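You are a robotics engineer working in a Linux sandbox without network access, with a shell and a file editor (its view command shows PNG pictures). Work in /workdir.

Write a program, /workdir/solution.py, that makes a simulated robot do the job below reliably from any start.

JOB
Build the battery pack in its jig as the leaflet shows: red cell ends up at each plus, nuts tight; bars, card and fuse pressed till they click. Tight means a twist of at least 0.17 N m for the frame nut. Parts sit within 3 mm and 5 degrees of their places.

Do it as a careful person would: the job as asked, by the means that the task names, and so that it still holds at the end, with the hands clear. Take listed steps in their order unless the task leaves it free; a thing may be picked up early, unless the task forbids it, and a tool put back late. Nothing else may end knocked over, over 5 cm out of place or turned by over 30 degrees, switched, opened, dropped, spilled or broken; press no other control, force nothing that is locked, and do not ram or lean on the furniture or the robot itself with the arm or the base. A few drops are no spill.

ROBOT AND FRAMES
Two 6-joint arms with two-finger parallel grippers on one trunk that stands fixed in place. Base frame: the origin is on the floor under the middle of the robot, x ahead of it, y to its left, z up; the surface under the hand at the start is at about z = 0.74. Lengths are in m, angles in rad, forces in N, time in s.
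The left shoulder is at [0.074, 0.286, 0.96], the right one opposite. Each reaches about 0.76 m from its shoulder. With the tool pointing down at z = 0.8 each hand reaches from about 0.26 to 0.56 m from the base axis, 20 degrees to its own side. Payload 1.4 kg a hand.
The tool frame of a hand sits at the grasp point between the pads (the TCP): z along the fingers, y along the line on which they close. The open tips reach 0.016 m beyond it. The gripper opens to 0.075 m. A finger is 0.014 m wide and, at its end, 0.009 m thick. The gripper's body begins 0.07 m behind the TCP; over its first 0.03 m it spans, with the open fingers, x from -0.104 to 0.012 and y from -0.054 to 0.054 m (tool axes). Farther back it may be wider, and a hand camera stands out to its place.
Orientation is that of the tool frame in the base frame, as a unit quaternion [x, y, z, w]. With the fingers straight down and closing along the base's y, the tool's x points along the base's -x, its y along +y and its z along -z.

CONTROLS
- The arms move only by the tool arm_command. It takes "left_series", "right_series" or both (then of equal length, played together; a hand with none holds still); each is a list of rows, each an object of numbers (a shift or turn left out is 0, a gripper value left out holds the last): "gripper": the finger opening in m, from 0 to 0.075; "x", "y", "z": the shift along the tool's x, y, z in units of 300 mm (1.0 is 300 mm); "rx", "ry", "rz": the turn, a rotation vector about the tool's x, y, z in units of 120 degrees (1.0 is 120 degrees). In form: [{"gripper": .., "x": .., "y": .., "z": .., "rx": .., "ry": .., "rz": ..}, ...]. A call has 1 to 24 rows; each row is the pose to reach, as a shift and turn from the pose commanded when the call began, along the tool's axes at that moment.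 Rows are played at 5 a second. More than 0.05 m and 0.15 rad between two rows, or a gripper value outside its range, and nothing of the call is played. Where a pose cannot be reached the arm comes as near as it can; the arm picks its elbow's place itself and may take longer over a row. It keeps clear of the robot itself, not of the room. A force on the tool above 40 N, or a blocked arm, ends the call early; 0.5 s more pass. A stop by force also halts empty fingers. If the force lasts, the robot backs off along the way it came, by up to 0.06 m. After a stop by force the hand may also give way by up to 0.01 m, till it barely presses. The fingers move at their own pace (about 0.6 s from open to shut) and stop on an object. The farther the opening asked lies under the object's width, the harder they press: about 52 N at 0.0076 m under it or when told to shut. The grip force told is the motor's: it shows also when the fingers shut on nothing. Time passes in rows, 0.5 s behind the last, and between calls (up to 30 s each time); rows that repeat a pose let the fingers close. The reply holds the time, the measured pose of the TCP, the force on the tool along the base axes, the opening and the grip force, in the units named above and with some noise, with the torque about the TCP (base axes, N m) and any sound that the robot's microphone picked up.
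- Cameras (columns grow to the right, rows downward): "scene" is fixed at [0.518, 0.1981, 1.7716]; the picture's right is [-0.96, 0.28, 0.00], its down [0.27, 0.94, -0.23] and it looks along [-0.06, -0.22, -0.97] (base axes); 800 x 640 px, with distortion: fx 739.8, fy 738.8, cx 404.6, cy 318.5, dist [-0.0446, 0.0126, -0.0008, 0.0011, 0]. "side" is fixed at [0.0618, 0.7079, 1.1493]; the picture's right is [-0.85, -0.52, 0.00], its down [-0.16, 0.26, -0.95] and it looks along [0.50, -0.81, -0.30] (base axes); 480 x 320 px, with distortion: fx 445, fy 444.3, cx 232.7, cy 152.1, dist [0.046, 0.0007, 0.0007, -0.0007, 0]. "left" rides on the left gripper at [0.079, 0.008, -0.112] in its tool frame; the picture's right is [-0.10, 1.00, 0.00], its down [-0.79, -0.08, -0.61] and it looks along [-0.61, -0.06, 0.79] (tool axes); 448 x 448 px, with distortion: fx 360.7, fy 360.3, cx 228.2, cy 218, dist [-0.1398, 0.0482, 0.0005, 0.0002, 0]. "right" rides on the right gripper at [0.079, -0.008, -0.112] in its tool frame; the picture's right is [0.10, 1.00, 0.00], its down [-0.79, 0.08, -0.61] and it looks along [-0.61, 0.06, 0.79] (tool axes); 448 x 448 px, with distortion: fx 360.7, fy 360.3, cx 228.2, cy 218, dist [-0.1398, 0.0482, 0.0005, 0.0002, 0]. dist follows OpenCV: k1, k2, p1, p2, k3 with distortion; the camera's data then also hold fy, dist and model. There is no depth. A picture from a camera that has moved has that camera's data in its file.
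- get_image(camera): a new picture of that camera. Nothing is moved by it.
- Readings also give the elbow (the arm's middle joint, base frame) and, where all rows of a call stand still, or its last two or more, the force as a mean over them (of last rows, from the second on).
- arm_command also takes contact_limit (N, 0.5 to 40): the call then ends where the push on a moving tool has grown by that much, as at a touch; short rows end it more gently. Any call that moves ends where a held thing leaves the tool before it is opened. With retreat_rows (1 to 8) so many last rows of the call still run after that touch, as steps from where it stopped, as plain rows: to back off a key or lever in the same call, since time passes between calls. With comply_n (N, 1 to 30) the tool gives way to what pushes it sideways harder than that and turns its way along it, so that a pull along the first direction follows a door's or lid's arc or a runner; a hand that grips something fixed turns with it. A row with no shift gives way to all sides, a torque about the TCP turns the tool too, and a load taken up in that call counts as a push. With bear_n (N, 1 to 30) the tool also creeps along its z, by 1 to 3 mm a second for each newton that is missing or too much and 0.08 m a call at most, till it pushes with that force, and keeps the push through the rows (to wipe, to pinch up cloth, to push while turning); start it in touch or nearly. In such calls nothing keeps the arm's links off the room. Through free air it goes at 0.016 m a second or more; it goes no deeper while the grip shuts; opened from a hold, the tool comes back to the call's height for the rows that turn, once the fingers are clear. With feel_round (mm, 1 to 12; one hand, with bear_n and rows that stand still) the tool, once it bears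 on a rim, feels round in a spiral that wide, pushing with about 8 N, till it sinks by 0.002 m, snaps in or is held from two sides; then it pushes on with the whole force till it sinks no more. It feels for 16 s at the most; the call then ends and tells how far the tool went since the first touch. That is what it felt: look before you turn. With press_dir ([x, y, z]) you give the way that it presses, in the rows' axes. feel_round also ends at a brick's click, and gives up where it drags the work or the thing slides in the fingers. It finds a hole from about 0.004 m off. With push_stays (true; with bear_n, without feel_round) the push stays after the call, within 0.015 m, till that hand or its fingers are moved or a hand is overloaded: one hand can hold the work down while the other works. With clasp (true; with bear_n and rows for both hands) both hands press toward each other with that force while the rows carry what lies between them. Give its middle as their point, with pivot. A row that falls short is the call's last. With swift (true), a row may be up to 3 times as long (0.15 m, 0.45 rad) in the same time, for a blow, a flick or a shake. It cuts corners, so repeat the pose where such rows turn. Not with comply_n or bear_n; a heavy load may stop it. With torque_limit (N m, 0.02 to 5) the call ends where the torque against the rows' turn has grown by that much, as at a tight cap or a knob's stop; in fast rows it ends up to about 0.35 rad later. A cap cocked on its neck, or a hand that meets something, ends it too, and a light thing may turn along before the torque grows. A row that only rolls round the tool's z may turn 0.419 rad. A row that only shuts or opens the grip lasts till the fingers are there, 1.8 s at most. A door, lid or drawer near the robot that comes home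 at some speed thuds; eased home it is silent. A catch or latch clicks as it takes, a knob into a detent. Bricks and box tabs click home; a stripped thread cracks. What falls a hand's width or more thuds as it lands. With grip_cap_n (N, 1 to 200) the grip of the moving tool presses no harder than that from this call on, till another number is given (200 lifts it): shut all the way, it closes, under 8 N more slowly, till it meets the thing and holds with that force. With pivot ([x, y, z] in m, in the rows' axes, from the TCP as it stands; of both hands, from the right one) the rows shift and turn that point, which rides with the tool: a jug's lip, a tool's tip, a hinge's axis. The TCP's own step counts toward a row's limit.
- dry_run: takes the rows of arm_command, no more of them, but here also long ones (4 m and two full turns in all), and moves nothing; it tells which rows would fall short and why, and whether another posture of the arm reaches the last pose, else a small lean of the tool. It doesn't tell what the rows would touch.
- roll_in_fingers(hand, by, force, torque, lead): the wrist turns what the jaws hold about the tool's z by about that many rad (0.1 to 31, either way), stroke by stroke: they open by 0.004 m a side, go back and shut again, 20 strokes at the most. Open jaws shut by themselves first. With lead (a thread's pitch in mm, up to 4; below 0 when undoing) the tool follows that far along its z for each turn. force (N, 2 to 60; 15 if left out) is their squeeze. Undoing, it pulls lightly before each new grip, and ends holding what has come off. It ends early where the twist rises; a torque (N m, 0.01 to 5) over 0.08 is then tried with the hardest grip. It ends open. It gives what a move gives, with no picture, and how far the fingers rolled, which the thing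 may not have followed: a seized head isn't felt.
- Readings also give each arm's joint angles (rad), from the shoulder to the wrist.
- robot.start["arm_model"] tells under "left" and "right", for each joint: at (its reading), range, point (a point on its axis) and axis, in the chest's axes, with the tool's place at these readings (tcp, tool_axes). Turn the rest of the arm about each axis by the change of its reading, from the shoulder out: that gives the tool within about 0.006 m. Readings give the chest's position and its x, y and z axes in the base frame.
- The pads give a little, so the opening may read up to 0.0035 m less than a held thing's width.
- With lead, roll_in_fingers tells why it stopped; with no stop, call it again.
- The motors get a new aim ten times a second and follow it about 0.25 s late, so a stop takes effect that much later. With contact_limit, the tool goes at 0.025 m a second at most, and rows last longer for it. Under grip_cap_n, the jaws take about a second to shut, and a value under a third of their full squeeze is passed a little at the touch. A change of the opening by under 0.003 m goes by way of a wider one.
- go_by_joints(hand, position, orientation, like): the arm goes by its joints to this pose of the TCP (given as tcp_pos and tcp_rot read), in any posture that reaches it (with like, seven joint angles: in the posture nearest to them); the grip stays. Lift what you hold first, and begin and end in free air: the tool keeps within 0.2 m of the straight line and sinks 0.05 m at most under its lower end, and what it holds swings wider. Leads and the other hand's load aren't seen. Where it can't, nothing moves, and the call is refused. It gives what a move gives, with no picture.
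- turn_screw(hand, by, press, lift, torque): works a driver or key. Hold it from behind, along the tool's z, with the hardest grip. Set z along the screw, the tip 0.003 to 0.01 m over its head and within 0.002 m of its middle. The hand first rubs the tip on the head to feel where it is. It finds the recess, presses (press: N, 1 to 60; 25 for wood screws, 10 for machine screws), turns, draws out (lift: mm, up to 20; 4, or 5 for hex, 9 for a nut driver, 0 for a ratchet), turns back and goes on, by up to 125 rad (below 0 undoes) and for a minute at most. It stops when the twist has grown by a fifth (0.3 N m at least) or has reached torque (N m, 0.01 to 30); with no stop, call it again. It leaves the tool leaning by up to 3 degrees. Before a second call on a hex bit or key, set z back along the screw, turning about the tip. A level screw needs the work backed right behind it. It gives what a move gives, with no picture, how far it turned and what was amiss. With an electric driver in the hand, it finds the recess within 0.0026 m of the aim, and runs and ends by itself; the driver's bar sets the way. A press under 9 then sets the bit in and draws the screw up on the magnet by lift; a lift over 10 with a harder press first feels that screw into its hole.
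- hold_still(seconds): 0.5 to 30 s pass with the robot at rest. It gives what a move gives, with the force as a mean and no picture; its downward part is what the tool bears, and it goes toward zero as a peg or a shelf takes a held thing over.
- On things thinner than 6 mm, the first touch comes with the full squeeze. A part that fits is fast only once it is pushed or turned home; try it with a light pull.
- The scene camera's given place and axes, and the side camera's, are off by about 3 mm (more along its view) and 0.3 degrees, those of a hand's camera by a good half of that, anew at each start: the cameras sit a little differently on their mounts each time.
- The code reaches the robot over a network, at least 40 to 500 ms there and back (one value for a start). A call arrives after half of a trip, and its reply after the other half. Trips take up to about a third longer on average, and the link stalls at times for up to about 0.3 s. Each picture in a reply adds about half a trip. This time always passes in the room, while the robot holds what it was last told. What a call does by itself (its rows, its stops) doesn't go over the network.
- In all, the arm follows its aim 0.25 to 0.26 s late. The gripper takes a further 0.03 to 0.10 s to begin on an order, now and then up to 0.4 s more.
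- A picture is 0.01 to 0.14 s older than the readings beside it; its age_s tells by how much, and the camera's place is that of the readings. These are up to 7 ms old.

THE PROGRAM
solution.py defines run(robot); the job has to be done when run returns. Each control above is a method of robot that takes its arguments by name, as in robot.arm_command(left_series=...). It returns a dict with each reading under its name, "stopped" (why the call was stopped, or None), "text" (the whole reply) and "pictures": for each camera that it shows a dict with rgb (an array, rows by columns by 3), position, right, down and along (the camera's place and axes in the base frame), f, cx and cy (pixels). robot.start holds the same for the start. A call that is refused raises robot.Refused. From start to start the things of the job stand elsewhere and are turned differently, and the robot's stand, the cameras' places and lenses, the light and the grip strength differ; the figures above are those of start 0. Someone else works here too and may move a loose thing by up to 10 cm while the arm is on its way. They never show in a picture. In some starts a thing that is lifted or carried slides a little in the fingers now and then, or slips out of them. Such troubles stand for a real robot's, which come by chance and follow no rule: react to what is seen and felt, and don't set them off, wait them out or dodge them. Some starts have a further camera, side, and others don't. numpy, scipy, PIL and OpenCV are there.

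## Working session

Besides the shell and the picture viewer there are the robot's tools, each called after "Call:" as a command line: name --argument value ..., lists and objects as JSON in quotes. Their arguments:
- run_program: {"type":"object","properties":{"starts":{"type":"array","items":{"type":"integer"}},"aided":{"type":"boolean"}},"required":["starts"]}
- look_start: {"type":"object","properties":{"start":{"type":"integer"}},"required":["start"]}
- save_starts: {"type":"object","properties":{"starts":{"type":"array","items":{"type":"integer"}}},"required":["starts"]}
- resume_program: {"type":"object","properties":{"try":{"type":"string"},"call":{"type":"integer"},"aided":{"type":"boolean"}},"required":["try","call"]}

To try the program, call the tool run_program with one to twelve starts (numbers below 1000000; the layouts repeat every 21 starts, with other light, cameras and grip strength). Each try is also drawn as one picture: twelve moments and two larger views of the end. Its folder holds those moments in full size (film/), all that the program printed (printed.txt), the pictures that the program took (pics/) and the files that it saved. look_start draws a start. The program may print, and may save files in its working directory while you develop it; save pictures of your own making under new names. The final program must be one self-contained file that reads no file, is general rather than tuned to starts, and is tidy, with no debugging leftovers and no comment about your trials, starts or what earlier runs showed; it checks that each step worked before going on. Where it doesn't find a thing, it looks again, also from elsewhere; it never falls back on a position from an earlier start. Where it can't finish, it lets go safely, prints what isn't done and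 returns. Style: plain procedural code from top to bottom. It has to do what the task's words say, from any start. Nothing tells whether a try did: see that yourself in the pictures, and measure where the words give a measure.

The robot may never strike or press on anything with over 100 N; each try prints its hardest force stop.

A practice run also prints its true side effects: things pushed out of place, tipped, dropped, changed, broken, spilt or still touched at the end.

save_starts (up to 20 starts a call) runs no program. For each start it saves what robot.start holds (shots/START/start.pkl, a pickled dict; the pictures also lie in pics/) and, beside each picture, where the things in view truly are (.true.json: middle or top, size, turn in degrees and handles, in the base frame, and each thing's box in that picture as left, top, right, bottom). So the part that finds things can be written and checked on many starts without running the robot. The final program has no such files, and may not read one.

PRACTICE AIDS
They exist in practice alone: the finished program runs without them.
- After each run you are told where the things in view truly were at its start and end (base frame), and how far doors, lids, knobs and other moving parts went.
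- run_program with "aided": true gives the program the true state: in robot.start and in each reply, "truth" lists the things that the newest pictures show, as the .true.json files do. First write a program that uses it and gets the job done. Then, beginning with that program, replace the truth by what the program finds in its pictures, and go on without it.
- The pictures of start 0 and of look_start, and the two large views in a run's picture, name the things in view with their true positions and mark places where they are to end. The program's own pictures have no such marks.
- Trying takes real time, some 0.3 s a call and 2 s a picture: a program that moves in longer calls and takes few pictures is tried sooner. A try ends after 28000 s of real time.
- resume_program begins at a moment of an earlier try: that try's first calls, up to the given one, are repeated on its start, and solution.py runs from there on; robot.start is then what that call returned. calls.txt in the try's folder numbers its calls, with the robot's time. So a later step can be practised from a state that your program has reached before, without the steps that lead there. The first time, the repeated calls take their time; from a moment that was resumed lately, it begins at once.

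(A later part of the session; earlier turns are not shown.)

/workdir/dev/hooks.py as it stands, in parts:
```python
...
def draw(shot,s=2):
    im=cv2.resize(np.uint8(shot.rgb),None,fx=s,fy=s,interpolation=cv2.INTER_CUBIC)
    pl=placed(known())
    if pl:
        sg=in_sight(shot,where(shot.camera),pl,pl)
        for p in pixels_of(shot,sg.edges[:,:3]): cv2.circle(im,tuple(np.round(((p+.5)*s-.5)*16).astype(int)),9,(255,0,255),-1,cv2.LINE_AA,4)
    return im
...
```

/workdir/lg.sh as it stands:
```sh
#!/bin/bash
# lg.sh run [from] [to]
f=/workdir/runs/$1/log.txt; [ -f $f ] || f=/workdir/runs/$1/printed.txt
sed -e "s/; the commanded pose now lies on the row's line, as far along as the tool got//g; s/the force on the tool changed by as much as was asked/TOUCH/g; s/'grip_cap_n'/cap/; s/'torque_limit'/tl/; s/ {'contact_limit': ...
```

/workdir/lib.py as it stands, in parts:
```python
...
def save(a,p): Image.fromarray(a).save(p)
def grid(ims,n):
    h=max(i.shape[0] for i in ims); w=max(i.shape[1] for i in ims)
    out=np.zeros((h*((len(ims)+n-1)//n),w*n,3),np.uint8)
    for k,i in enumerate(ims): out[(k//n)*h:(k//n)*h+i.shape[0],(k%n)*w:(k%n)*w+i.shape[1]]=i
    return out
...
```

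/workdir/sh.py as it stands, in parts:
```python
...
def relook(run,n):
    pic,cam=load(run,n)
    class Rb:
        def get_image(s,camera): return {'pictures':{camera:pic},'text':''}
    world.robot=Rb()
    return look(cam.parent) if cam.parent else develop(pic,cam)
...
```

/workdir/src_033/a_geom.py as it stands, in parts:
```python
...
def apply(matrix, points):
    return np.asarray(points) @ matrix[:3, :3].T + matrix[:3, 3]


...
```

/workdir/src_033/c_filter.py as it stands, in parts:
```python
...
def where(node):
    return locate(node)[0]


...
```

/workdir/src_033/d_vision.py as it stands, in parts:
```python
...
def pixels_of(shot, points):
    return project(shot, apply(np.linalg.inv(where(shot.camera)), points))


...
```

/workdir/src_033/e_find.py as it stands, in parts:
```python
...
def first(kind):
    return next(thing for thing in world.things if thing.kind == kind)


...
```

```bash
cd /workdir && cat sh.py sh2.py sc.py; W=200 ./lg.sh 033_start323 722 746
```

```text
# usage: sh.py run n1 n2 ... : replays the looks and draws overlays (prefix r: raw)
from lib import *
def load(run,n):
    pic,cam,st=pickle.load(open(f'/workdir/runs/{run}/p{n:04d}.pkl','rb')); world.__dict__.update(st)
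    for t in world.things: t.shape=shape_of(t.kind)
    return pic,cam
def relook(run,n):
    pic,cam=load(run,n)
    class Rb:
        def get_image(s,camera): return {'pictures':{camera:pic},'text':''}
    world.robot=Rb()
    return look(cam.parent) if cam.parent else develop(pic,cam)
if __name__=='__main__':
    ims=[]
    for a in sys.argv[2:]:
        shot=relook(sys.argv[1],int(a.lstrip('r'))); s=2 if shot.camera.parent else 1
        im=cv2.resize(np.uint8(shot.rgb),None,fx=s,fy=s,interpolation=cv2.INTER_CUBIC) if a[0]=='r' else draw(shot,s)
        if len(sys.argv)>6: im=cv2.resize(im,None,fx=.7,fy=.7,interpolation=cv2.INTER_AREA)
        cv2.putText(im,a,(5,25),0,.8,(255,255,0),2); ims.append(im)
    save(grid(ims,2 if len(ims)<5 else 3),'/workdir/v/a.png')
# crops round a part: sh2.py run kind size n...
from sh import *
ims=[]; size=int(sys.argv[3])
for a in sys.argv[4:]:
    shot=relook(sys.argv[1],int(a)); c=[t for t in world.things if t.kind==sys.argv[2]]; t=min(c,key=lambda t:length(where(t)[:3,3]-where(shot.camera.parent or world.table)[:3,3])); s=max(2,round(440/size))
    p=np.clip(pixels_of(shot,apply(where(t),t.shape.middle)[None])[0],size/2,np.array(shot.rgb.shape[1::-1])-size/2); x,y=np.int32((p-size/2)*s)
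    raw=cv2.resize(np.uint8(shot.rgb),None,fx=s,fy=s,interpolation=cv2.INTER_CUBIC); ov=draw(shot,s)
    im=np.vstack([i[y:y+size*s,x:x+size*s] for i in (raw,ov)]).copy(); cv2.putText(im,a,(5,25),0,.8,(255,255,0),2); ims.append(im)
save(grid(ims,4),'/workdir/v/a.png')
# scene crops: sc.py run:n[:x,y,size] ...
from sh import *
ims=[]
for a in sys.argv[1:]:
    run,n,*rest=a.split(':'); run=run if '_' in run else f'{os.environ.get("B","029")}_start{run}'
    if n=='last':
        for f in sorted(glob.glob(f'/workdir/runs/{run}/p*.pkl'))[::-1]:
            pic,cam=load(run,int(f[-8:-4]))
            if cam.parent is None: n=int(f[-8:-4]); break
    shot=relook(run,int(n)); x,y,size=map(int,rest[0].split(',')) if rest else (*where(first('jig'))[:2,3]+(40,-30),280)
    s=max(2,round(520/size)); p=np.clip(pixels_of(shot,np.array([[x,y,760.]]))[0],size/2,np.array(shot.rgb.shape[1::-1])-size/2); x,y=np.int32((p-size/2)*s)
    raw=cv2.resize(np.uint8(shot.rgb),None,fx=s,fy=s,interpolation=cv2.INTER_CUBIC); ov=draw(shot,s)
    im=np.vstack([i[y:y+size*s,x:x+size*s] for i in (raw,ov)]).copy(); cv2.putText(im,f'{run} {n}',(5,25),0,.8,(255,255,0),2); ims.append(im)
save(grid(ims,3),'/workdir/v/a.png')
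  722 look r hand [0.6 -1.2 -0.6 -0.1 -0.2 0.2] red bar 0.77/0.81[-0.4 -0.1 0 0 0 0] fuse 0.80/0.75[0.1 0.8 0.3 0.5 -0.2 0.1]
  723 t1302 r n3 d[-1.1 2.4 -16.1] got[-2.0 3.1 -16.2] F[-0.3 -0.6 0.5] gap7.7  
  724 look r hand [0.8 -1.2 -0.4 -0.1 0 0.1] fuse 0.68/0.72[0.0 0 0 0 0 -0.1]
  725 t1304 r n2 d[-0.1 0.2 -2.9] got[-1.0 0.9 -2.7] F[-1.3 -2.5 0] gap7.7  
  726 t1305 r n2 d[0.9 -0.7 -0.1] got[0.5 -0.6 -0.2] F[0.0 0 0.4] gap7.7  
  727 t1306 r n2 d[0.2 -0.2 0] got[-1.2 -1.2 -1.7] F[1.9 1.1 -0.6] gap7.7  
  728 t1307 r n2 d[1.2 0.7 1.7] got[1.7 0.9 1.5] F[0.0 -0.6 -0.5] gap7.7  
  729 t1308 r n9 d[-0.1 0.1 -11.6] got[0.1 0.8 -1.7] F[-0.6 -0.7 3.2] gap7.7 TOUCH TOUCH
  730 t1310 r n8 d[0 0.1 -9.9] got[0.5 -0.4 -0.2] F[-0.7 -0.2 3.2] gap7.7 TOUCH TOUCH
      lower fuse [1.0 0.1 14.5] -> [1.6 0.5 12.6][0.0 -9.9 -0.1]
  731 t1327 r n10 d[0.0 0 0] got[-0.5 0 -1.1] F[1.7 1.4 8.4] gap7.7 {'bear_n': 8, 'feel_round': 4}   [0.0002, 0.0001, -0.0003]
  732 t1328 r n2 d[6.8 3.9 3.3] got[0.5 0.5 0.8] F[1.5 1.7 2.7] gap7.7  
      bear_down fuse [1.6 0.5 12.6] -> [3.1 2.1 12.2][0.2 -12.4 0.2]
  733 look r hand [1.4 0 -1.7 -0.4 0.1 0] fuse 0.80/0.73[0 0 0 0 0 0]
      in? False fuse out 14.7 [2.6 0.5 14.0][0.1 -11.7 0]
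  734 t1330 r n2 d[0.1 -0.1 9.0] got[-1.0 1.4 6.7] F[0.6 0.3 -0.6] gap7.7  
    AIM [0.0 0] 13.7
  735 look r hand [0.2 -0.6 0.3 -0.2 -0.1 -0.1] fuse 0.77/0.75[0.0 0.1 0 0 -0.1 0]
  736 t1332 r n2 d[-0.6 -2.2 -1.5] got[-1.4 0.1 -1.3] F[-1.1 -0.2 -0.3] gap7.7  
  737 t1333 r n2 d[0.4 -2.5 0] got[-0.3 -2.8 -0.8] F[-0.5 0.1 -0.5] gap7.7  
  738 look r hand [-0.5 -0.8 -0.2 0 -0.1 -0.1] fuse 0.71/0.72[0.0 0 0.1 0.1 0 0]
  739 t1335 r n2 d[0.2 -0.3 -2.2] got[-1.5 -0.6 -1.6] F[-2.6 -1.5 0] gap7.7  
  740 t1336 r n2 d[1.7 0.2 -0.5] got[1.0 0 -0.4] F[-1.0 -0.1 1.5] gap7.7  
  741 t1337 r n2 d[0.6 0.2 -0.1] got[0.7 -0.3 0] F[-0.6 -0.9 0.9] gap7.7  
  742 t1338 r n11 d[-0.1 0.1 -13.4] got[0.2 -0.9 -2.4] F[-1.4 -0.7 0.7] gap7.7 TOUCH TOUCH
  743 t1340 r n9 d[-0.1 0.1 -11.0] got[0.0 0.1 -0.1] F[-2.2 -0.6 2.6] gap7.7 {'contact_limit': 7} TOUCH TOUCH
      lower fuse [0.8 -0.5 16.4] -> [1.0 -1.4 13.8][-0.4 -9.7 -0.1]
  744 t1357 r n10 d[0 0 0] got[-0.4 0 -1.5] F[-0.2 0.2 9.1] gap7.7 {'bear_n': 8, 'feel_round': 4}   [0.0005, -0.0003, -0.0001]
  745 t1358 r n2 d[3.7 1.2 2.6] got[0.4 0.1 0.2] F[-1.2 -0.2 7.1] gap7.7  
  746 t1359 r n2 d[0.9 0.1 1.4] got[0.2 0.4 0.6] F[-1.6 -1.3 1.6] gap7.7  
      bear_down fuse [1.0 -1.4 13.8] -> [4.2 0.1 12.6][-0.5 -12.4 0.3]
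```

```bash
cd /workdir && OMP_NUM_THREADS=1 python sh2.py 033_start323 fuse 150 724 733 738 863 2>&1 | tail -3; grep -a "look" runs/033_start323/log.txt | awk '$1>850 && $1<900 {print $1}' | tr '\n' ' '
```

```text
    pic,cam,st=pickle.load(open(f'/workdir/runs/{run}/p{n:04d}.pkl','rb')); world.__dict__.update(st)
                           ~~~~^^^^^^^^^^^^^^^^^^^^^^^^^^^^^^^^^^^^^^^^^^
FileNotFoundError: [Errno 2] No such file or directory: '/workdir/runs/033_start323/p0863.pkl'
854 865 867 869 878 880 882 892 894 897 
```

```bash
cd /workdir && OMP_NUM_THREADS=1 python sh2.py 033_start323 fuse 150 724 733 738 865 2>&1 | tail -3
```

```text
(no output)
```

View /workdir/v/a.png

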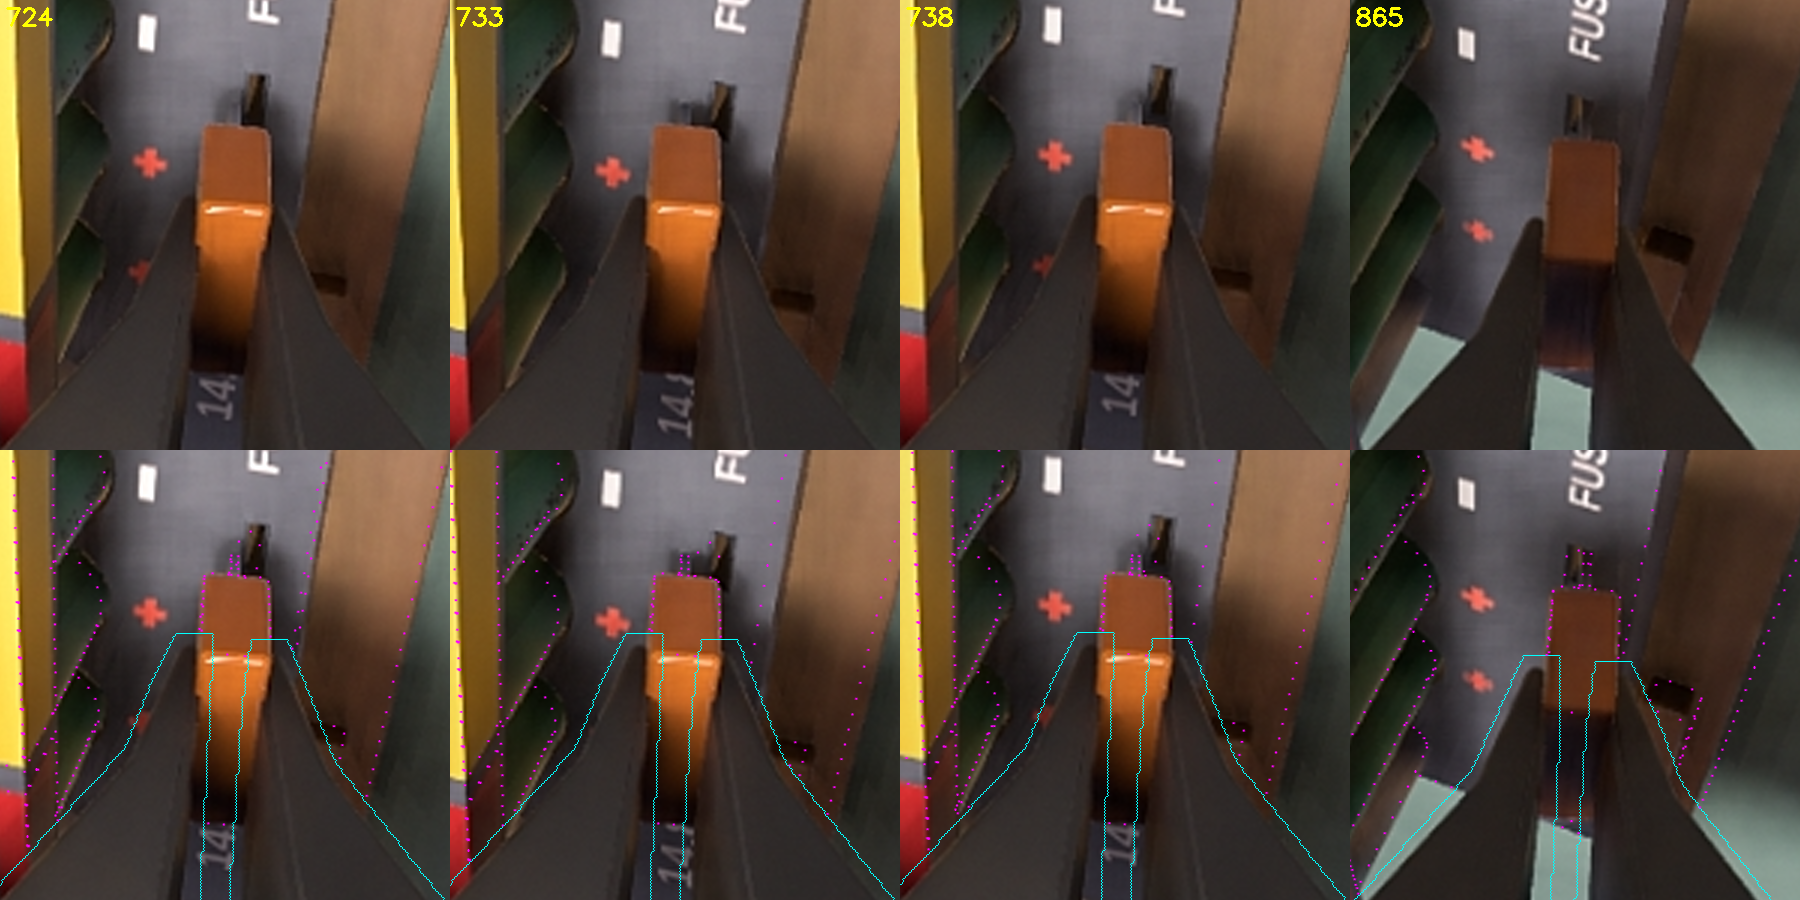

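```bash
cd /workdir && cat > sh3.py <<'EOF'
# crops with the fuse slots drawn: sh3.py run n...
from sh import *
ims=[]; size=110; s=4
for a in sys.argv[1:]:
    run,n=a.split(':'); shot=relook(run,int(n)); t=first('fuse'); h=first('holder')
    p=np.clip(pixels_of(shot,apply(where(h),(-18.7,50,17.7))[None])[0],size/2,448-size/2); x,y=np.int32((p-size/2)*s)
    raw=cv2.resize(np.uint8(shot.rgb),None,fx=s,fy=s,interpolation=cv2.INTER_CUBIC); ov=draw(shot,s)
    for yy in (42.1,58.1):
        q=pixels_of(shot,apply(where(h),np.array([(-20.8,yy-4,17.7),(-17.6,yy-4,17.7),(-17.6,yy+4,17.7),(-20.8,yy+4,17.7)])))
        cv2.polylines(ov,[np.int32((q+.5)*s)],True,(0,255,0),1)
    im=np.vstack([i[y:y+size*s,x:x+size*s] for i in (raw,ov)]).copy(); cv2.putText(im,a[-8:]+str((np.linalg.inv(where(h))@where(t))[:3,3].round(1)-(-18.7,50.1,6.5)),(5,25),0,.6,(255,255,0),2); ims.append(im)
save(grid(ims,4),'/workdir/v/a.png')
EOF
grep -a "look" runs/033_start308/log.txt | awk '$1>690 && $1<712 {print $1}' | tr '\n' ' '; OMP_NUM_THREADS=1 python sh3.py 033_start323:724 033_start323:733 033_start323:865 032_start302:802
```

```text
693 695 705 708 711 
```

View /workdir/v/a.png

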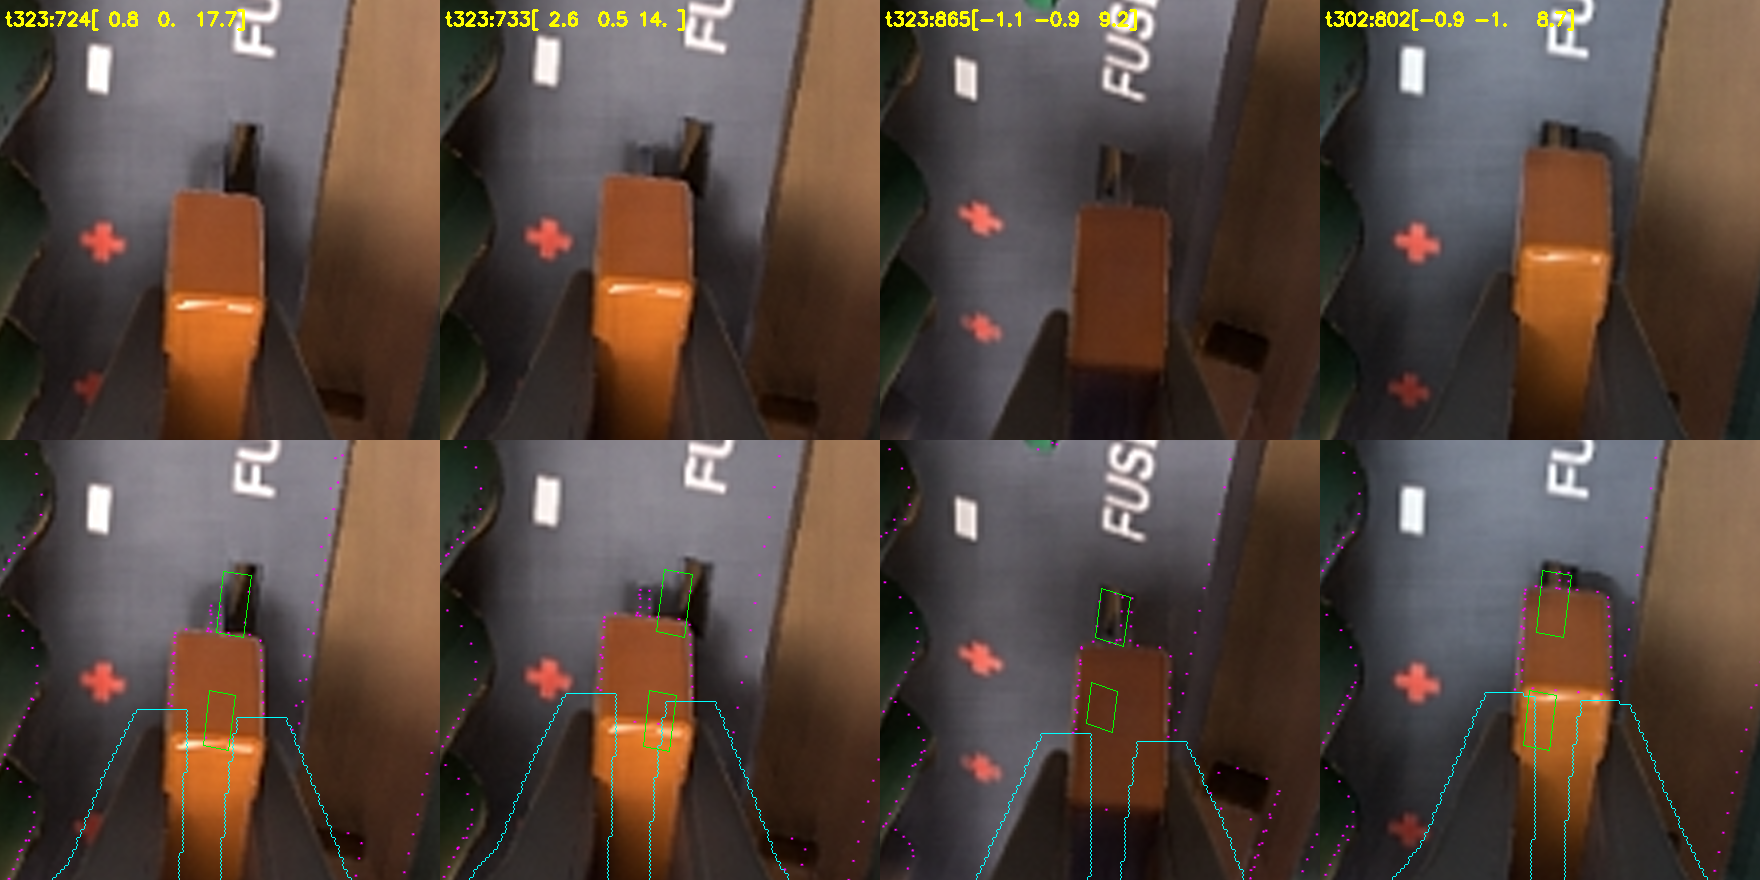

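```bash
cd /workdir && OMP_NUM_THREADS=1 python sh.py 033_start323 r733 733
```

```text
(no output)
```

View /workdir/v/a.png

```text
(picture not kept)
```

```bash
cd /workdir && cat src/d_vision.py src/col.py
```

```text
# ---------------------------------------------------------------- pictures

def project(shot, points):
    """Pixels of points that are given in the camera's axes."""
    depth = np.maximum(points[..., 2], 5)
    x, y = points[..., 0] / depth, points[..., 1] / depth
    k1, k2, p1, p2, k3 = shot.dist
    r2 = np.minimum(x * x + y * y, 1.5)
    scale = 1 + r2 * (k1 + r2 * (k2 + r2 * k3))
    bent = [x * scale + 2 * p1 * x * y + p2 * (r2 + 2 * x * x), y * scale + p1 * (r2 + 2 * y * y) + 2 * p2 * x * y]
    return np.stack(bent, -1) * shot.focus + shot.centre


def pixels_of(shot, points):
    return project(shot, apply(np.linalg.inv(where(shot.camera)), points))


def sample(image, pixels, outside=0):
    """The image at a grid of pixels (rows by columns by 2)."""
    if not pixels.size:
        return np.zeros(pixels.shape[:2] + image.shape[2:], image.dtype)
    return cv2.remap(image, np.float32(pixels), None, cv2.INTER_LINEAR, borderValue=(outside,) * 4)


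def blur(image, width):
    return cv2.GaussianBlur(image, (0, 0), width)


def fill(mask, pixels, value=1):
    cv2.fillConvexPoly(mask, cv2.convexHull(np.int32(np.round(np.clip(pixels, -9999, 9999)))), value)


def tint_of(rgb):
    """Red against green, and yellow against blue, whatever the brightness."""
    red, green, blue = np.moveaxis(rgb, -1, 0)
    return np.stack([red - green, (red + green) / 2 - blue], -1) / (rgb.mean(-1, keepdims=True) + 12)


def gradients(rgb):
    smooth = blur(rgb, 0.6)
    return [cv2.Sobel(smooth, cv2.CV_32F, dx, 1 - dx, ksize=1) / 2 for dx in (1, 0)]


def edge_field(rgb):
    """Each pixel's edge as a vector at twice its angle, near 1 long where it is clear."""
    gx, gy = gradients(rgb)
    xx, yy, xy = (gx * gx).sum(2), (gy * gy).sum(2), (gx * gy).sum(2)
    faint = (0.05 * blur(rgb.mean(2), 2) + 3) ** 2
    return np.dstack([xx - yy, 2 * xy]) / (xx + yy + faint)[..., None]


def robot_mask(shot):
    """Where the robot hides the view."""
    mask = np.zeros(shot.rgb.shape[:2], np.uint8)
    for arm in world.arms:
        if shot.camera is arm.camera:
            for block in hand_blocks(arm.gap)[:-3]:
                fill(mask, project(shot, apply(np.linalg.inv(arm.camera.local), block)))
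        elif shot.camera is world.scene:
            hand, joints = where(arm), bends(arm, arm.read)
            for block in hand_blocks(arm.gap):
                fill(mask, pixels_of(shot, apply(hand, block + 8 * np.sign(block - block.mean(0)))))
            leans = np.cumsum(np.r_[0, joints[1:4]]) + (np.pi / 2, 0, 0, 0)
            links = np.c_[np.outer(np.sin(leans), (np.cos(joints[0]), np.sin(joints[0]))), np.cos(leans)]
            knots = arm.foot + np.cumsum(links * np.array(arm.links)[:, None], 0)
            for ends in zip(knots, knots[1:]):
                fill(mask, pixels_of(shot, np.vstack([end + 50 * lattice(BOTH, BOTH, BOTH) for end in ends])))
    return cv2.dilate(mask, np.ones((7, 7), np.uint8))


def white_balance(shot):
    """The gains that give the table, which is the greenest of the wide surfaces, its usual colour."""
    pixels = pixels_of(shot, lattice(np.arange(330, 630, 5), np.arange(-300, 300, 5), [table_level()]))[None]
    colours = sample(blur(shot.rgb, 1), pixels)[sample(shot.mask, pixels, 1) == 0]
    redness = tint_of(colours)[:, 0]
    gains = TABLE_RGB / np.median(colours[redness <= np.percentile(redness, 30)], 0)
    return np.float32(gains / gains.mean())


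def develop(picture, camera):
    """Works out from a picture all that the fits need."""
    rgb = np.float32(picture["rgb"])
    shot = Record(camera=camera, rgb=rgb, dist=picture.get("dist", np.zeros(5)), gradients=gradients(rgb),
                  focus=np.array([picture["f"], picture.get("fy", picture["f"])]),
                  centre=np.array([picture["cx"], picture["cy"]]), field=edge_field(rgb), likeness={})
    shot.mask = robot_mask(shot)
    if camera.balance is None:
        camera.balance = white_balance(shot)
    shot.tint = tint_of(blur(rgb, 0.7) * camera.balance)
    shot.glare = blur(np.float32(np.sort(rgb, 2)[..., 1] > 235), 0.7)
    return shot


def colour_map(shot, index):
    """From 0 to 1: how like a colour each pixel is."""
    if index not in shot.likeness:
        line, width, washed = list(COLOURS.values())[index]
        likeness = washed * shot.glare
        for start, end in np.float32([line[:-1], line[1:]]).transpose(1, 0, 2):
            share = np.clip((shot.tint - start) @ (end - start) / length(end - start) ** 2, 0, 1)[..., None]
            likeness = np.maximum(likeness, np.exp(-0.5 * (length(shot.tint - start - share * (end - start)) / width) ** 2))
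        shot.likeness[index] = likeness
    return shot.likeness[index]


# ---------------------------------------------------------------- fitting parts to a picture

def is_hidden(eye, points, blockers):
    """Which points lie behind a solid of one of these (shape, pose) pairs."""
    hidden = np.zeros(len(points), bool)
    rays = (points - eye) / length(points - eye)[:, None]
    for shape, place in blockers:
        middle = apply(place, shape.middle) - eye
        near = np.flatnonzero(middle @ middle - (rays @ middle) ** 2 < shape.radius ** 2)
        if not len(near):
            continue
        start = apply(np.linalg.inv(place), eye)
        ray = (points[near] - eye) @ place[:3, :3] + 1e-9
        for solid in shape.solids:
            a, b = (solid.low + 0.3 - start) / ray, (solid.high - 0.3 - start) / ray
            enter, leave = np.minimum(a, b).max(1), np.maximum(a, b).min(1)
            if solid.round:
                away, radius = start[:2] - (solid.low + solid.high)[:2] / 2, (solid.high - solid.low)[0] / 2 - 0.3
                square, dot = (ray[:, :2] ** 2).sum(1), ray[:, :2] @ away
                half = np.sqrt(np.maximum(dot ** 2 - square * (away @ away - radius ** 2), 0))
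                enter, leave = np.maximum(enter, (-dot - half) / square), np.minimum(leave, (half - dot) / square)
            hidden[near] |= np.maximum(enter, 0) < np.minimum(leave, 1)
    return hidden


def facing_edges(shape, place, eye):
    """The edge samples of a shape that face the eye, as rows of point and direction."""
    toward = apply(np.linalg.inv(place), eye) - shape.edges[:, :3]
    a, b = ((toward * shape.edges[:, k:k + 3]).sum(1) > 0 for k in (6, 9))
    rows = shape.edges[np.where(shape.edges[:, 12] > 0, a != b, a | b)]
    return np.c_[apply(place, rows[:, :3]), rows[:, 3:6] @ place[:3, :3].T]


def in_sight(shot, camera, subjects, blockers):
    """The edge samples and colour probes of these (shape, pose) pairs that a camera at this pose sees."""
    edges, probes, colours, eye = [], [], [], camera[:3, 3]
    for shape, place in subjects:
        edges.append(facing_edges(shape, place, eye))
        toward = apply(np.linalg.inv(place), eye) - shape.probes[:, :3]
        facing = np.flatnonzero((toward * shape.probes[:, 3:]).sum(1) > 0.4 * length(toward))
        facing = facing[np.random.default_rng(0).permutation(len(facing))[:150]]
        probes.append(apply(place, shape.probes[facing, :3]))
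        colours.append(shape.colours[facing])
    edges, probes, colours = np.vstack(edges), np.vstack(probes), np.concatenate(colours)
    points = np.vstack([edges[:, :3], probes])
    local = apply(np.linalg.inv(camera), points)
    pixels = project(shot, local)
    seen = (length(local[:, :2]) < 1.1 * local[:, 2]) & (sample(shot.mask, pixels[None], 1)[0] == 0)
    seen &= ((pixels > 4) & (pixels < np.array(shot.mask.shape[::-1]) - 5)).all(1)
    seen[seen] = ~is_hidden(eye, points[seen], blockers)
    on_edge, on_face = seen[:len(edges)], seen[len(edges):]
    return Record(edges=edges[on_edge], probes=probes[on_face], colours=colours[on_face], share=on_edge.sum() / max(len(on_edge), 1))


def flow(shot, view, points):
    """The pixels of points, and how they move with a small motion of the frame they are given in."""
    pixels = project(shot, apply(view, points))
    shifts = np.stack([project(shot, apply(view, points + 0.01 * e)) - pixels for e in np.eye(3)], -1) / 0.01
    return pixels, np.concatenate([shifts, np.cross(points[:, None], shifts)], -1)


def edge_flow(shot, view, edges):
    """As flow, with each sample's normal and length in the picture."""
    pixels, slopes = flow(shot, view, edges[:, :3])
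    along = np.einsum("nij,nj->ni", slopes[..., :3], edges[:, 3:])
    size = length(along) + 1e-9
    return pixels, slopes, along[:, ::-1] * (1, -1) / size[:, None], size


def rough_search(shot, view, sight, prior):
    """The motion within the prior that best lays the model over the picture's edges and colours."""
    pixels, slopes, normals, size = edge_flow(shot, view, sight.edges[::len(sight.edges) // 250 + 1])
    doubled = np.float32(np.c_[normals[:, 0] ** 2 - normals[:, 1] ** 2, 2 * normals.prod(1)] * size[:, None] / size.sum())
    every = len(sight.probes) // 80 + 1
    spots, spot_slopes = flow(shot, view, sight.probes[::every])
    colours = sight.colours[::every]
    root = np.linalg.cholesky(prior)
    _, widths, modes = np.linalg.svd((slopes @ root).reshape(-1, 6) / np.sqrt(len(pixels)), full_matrices=False)
    modes, best, reach = root @ modes.T / widths, np.zeros(6), 3 * widths
    while reach[0] > 1.6:
        step = 1.5
        while np.prod(2 * (reach // step) + 1) > 5000:
            step *= 1.15
        tries = best + lattice(*[np.arange(-n, n + 1) * step for n in reach // step])
        motions = np.float32(tries @ modes.T)
        moved_pixels = (motions @ np.float32(slopes).reshape(-1, 6).T).reshape(len(tries), -1, 2) + np.float32(pixels)
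        score = sample(blur(shot.field, 0.5 * step), moved_pixels).reshape(len(tries), -1) @ doubled.ravel()
        score *= max(1, step / 2.5)
        for colour in set(colours):
            moved_spots = spots[colours == colour] + np.einsum("nij,tj->tni", spot_slopes[colours == colour], motions)
            score += 0.5 * sample(colour_map(shot, colour), moved_spots).sum(1) / len(spots)
        best = tries[np.argmax(score - 0.006 * ((tries / widths) ** 2).sum(1))]
        reach = np.minimum(reach, step if step > 1.5 else 0)
    return modes @ best


def nearest_edges(shot, pixels, normals, reach):
    """How far along its normal each sample finds an edge in the picture, and how clear that is (0 to 1)."""
    steps = np.arange(-reach - 0.5, reach + 0.6, 0.5)
    line = pixels[:, None] + normals[:, None] * steps[:, None]
    aside = (normals[:, ::-1] * (1, -1))[:, None]
    gx, gy = (sum(sample(image, line + k * aside) for k in (-1, 0, 1)) / 3 for image in shot.gradients)
    nx, ny = normals.T[:, :, None, None]
    across, along = length(gx * nx + gy * ny), length(gx * ny - gy * nx)
    faint = 0.02 * sample(shot.rgb, line).mean((1, 2))[:, None] + 2
    inner = across[:, 1:-1]
    peak = (inner >= across[:, :-2]) & (inner > across[:, 2:]) & (inner > faint) & (inner > 1.5 * along[:, 1:-1])
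    merit = peak * np.sqrt(np.minimum(inner, 30)) * np.exp(-(steps[1:-1] / reach) ** 2)
    best = merit.argmax(1) + 1
    a, b, c = (across[np.arange(len(pixels)), best + k] for k in (-1, 0, 1))
    clarity = (merit.max(1) > 0) * np.minimum(0.4 * b / faint[:, 0], 1)
    return steps[best] + 0.25 * (a - c) / np.minimum(a - 2 * b + c, -1e-6), clarity


def fine_search(shot, view, edges, prior, motion):
    """Draws the model's edges onto the picture's: the motion, its information and the share that fits."""
    stiffness = np.linalg.inv(prior)
    for reach in (3, 2.5, 2):
        pixels, slopes, normals, size = edge_flow(shot, moved(view, motion), edges)
        misses, found = nearest_edges(shot, pixels, normals, reach)
        rows, worth, step = np.einsum("ni,nij->nj", normals, slopes), np.minimum(size, 6) / 3, np.zeros(6)
        for _ in range(4):
            weights = worth * found / (1 + ((misses - rows @ step) * 2.5 / reach) ** 2) ** 2
            weight = rows.T @ (rows * weights[:, None])
            step = np.linalg.solve(weight + stiffness, rows.T @ (weights * misses) - stiffness @ motion)
        motion = motion + step
    return motion, weight, np.average(found * (np.abs(misses - rows @ step) < 1), weights=worth)


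def colour_match(shot, view, sight):
    """From 0 to 1: how well the colours agree, away from the blurred edges. The worst colour counts most."""
    spots, outline = project(shot, apply(view, sight.probes)), project(shot, apply(view, sight.edges[:, :3]))
    clear = np.minimum(length(spots[:, None] - outline).min(1) / 2.5, 1) ** 2 + 1e-6
    matches, weights = [0.5], [0.5]
    for colour in set(sight.colours):
        own = sight.colours == colour
        likeness = sample(colour_map(shot, colour), spots[None, own])[0]
        matches.append(np.average(np.r_[likeness, 0.5], weights=np.r_[clear[own], 0.5]))
        weights.append(min(clear[own].sum(), 12))
    return 1 / np.average(1 / (np.array(matches) + 0.2), weights=weights) - 0.2


def fit(shot, subjects, blockers, prior):
    """Fits (shape, pose) pairs to a picture as one body. The motion is given in the first one's frame."""
    into = np.linalg.inv(subjects[0][1])
    subjects, blockers = ([(shape, into @ place) for shape, place in pairs] for pairs in (subjects, blockers))
    camera = into @ where(shot.camera)
    view = np.linalg.inv(camera)
    sight = in_sight(shot, camera, subjects, subjects + blockers)
    if len(sight.edges) < 15:
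        return None
    motion = rough_search(shot, view, sight, prior)
    sight = in_sight(shot, np.linalg.inv(moved(view, motion)), subjects, subjects + blockers)
    if len(sight.edges) < 15:
        return None
    motion, weight, support = fine_search(shot, view, sight.edges, prior, motion)
    colour = colour_match(shot, moved(view, motion), sight)
    return Record(motion=motion, weight=weight, support=support, colour=colour, share=sight.share,
                  quality=support + 0.6 * colour)


def relative_slope(node, camera):
    """How a node moves against the camera, in its own axes, with the filter's states."""
    place, slope = locate(node)
    return np.linalg.inv(adjoint(place)) @ (slope - locate(camera)[1])


def known(*left_out):
    return [thing for thing in world.things if thing.found and not any(thing is other for other in left_out)]


def placed(things):
    return [(thing.shape, where(thing)) for thing in things]


# For each colour: the line of tints that it takes on in shade, sheen and reflections, the
# width of that line, and how well it fits a spot that the light has washed out.
COLOURS = {"wood": ([(0.12, 0.2), (0.4, 0.52)], 0.08, 0.3),
           "grey": ([(0, -0.03), (0, -0.15)], 0.07, 0.3),
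           "green": ([(-1.05, -0.03), (-0.37, 0.07), (-0.05, 0.3)], 0.11, 0),
           "red": ([(0.37, 0.17), (1.35, 0.62)], 0.13, 0),
           "yellow": ([(0.08, 0.4), (0.35, 0.95)], 0.11, 0.5),
           "blue": ([(-0.15, -0.4), (-0.36, -1)], 0.14, 0),
           "orange": ([(0.14, 0.18), (0.75, 0.85)], 0.1, 0.6),
           "brass": ([(0.12, 0.45), (0.32, 0.68)], 0.1, 0.5),
           "silver": ([(-0.06, 0.02), (0.02, -0.1), (0.07, -0.27), (0.08, 0.08)], 0.07, 1)}
TABLE_RGB = np.float32([108, 125, 118])
```

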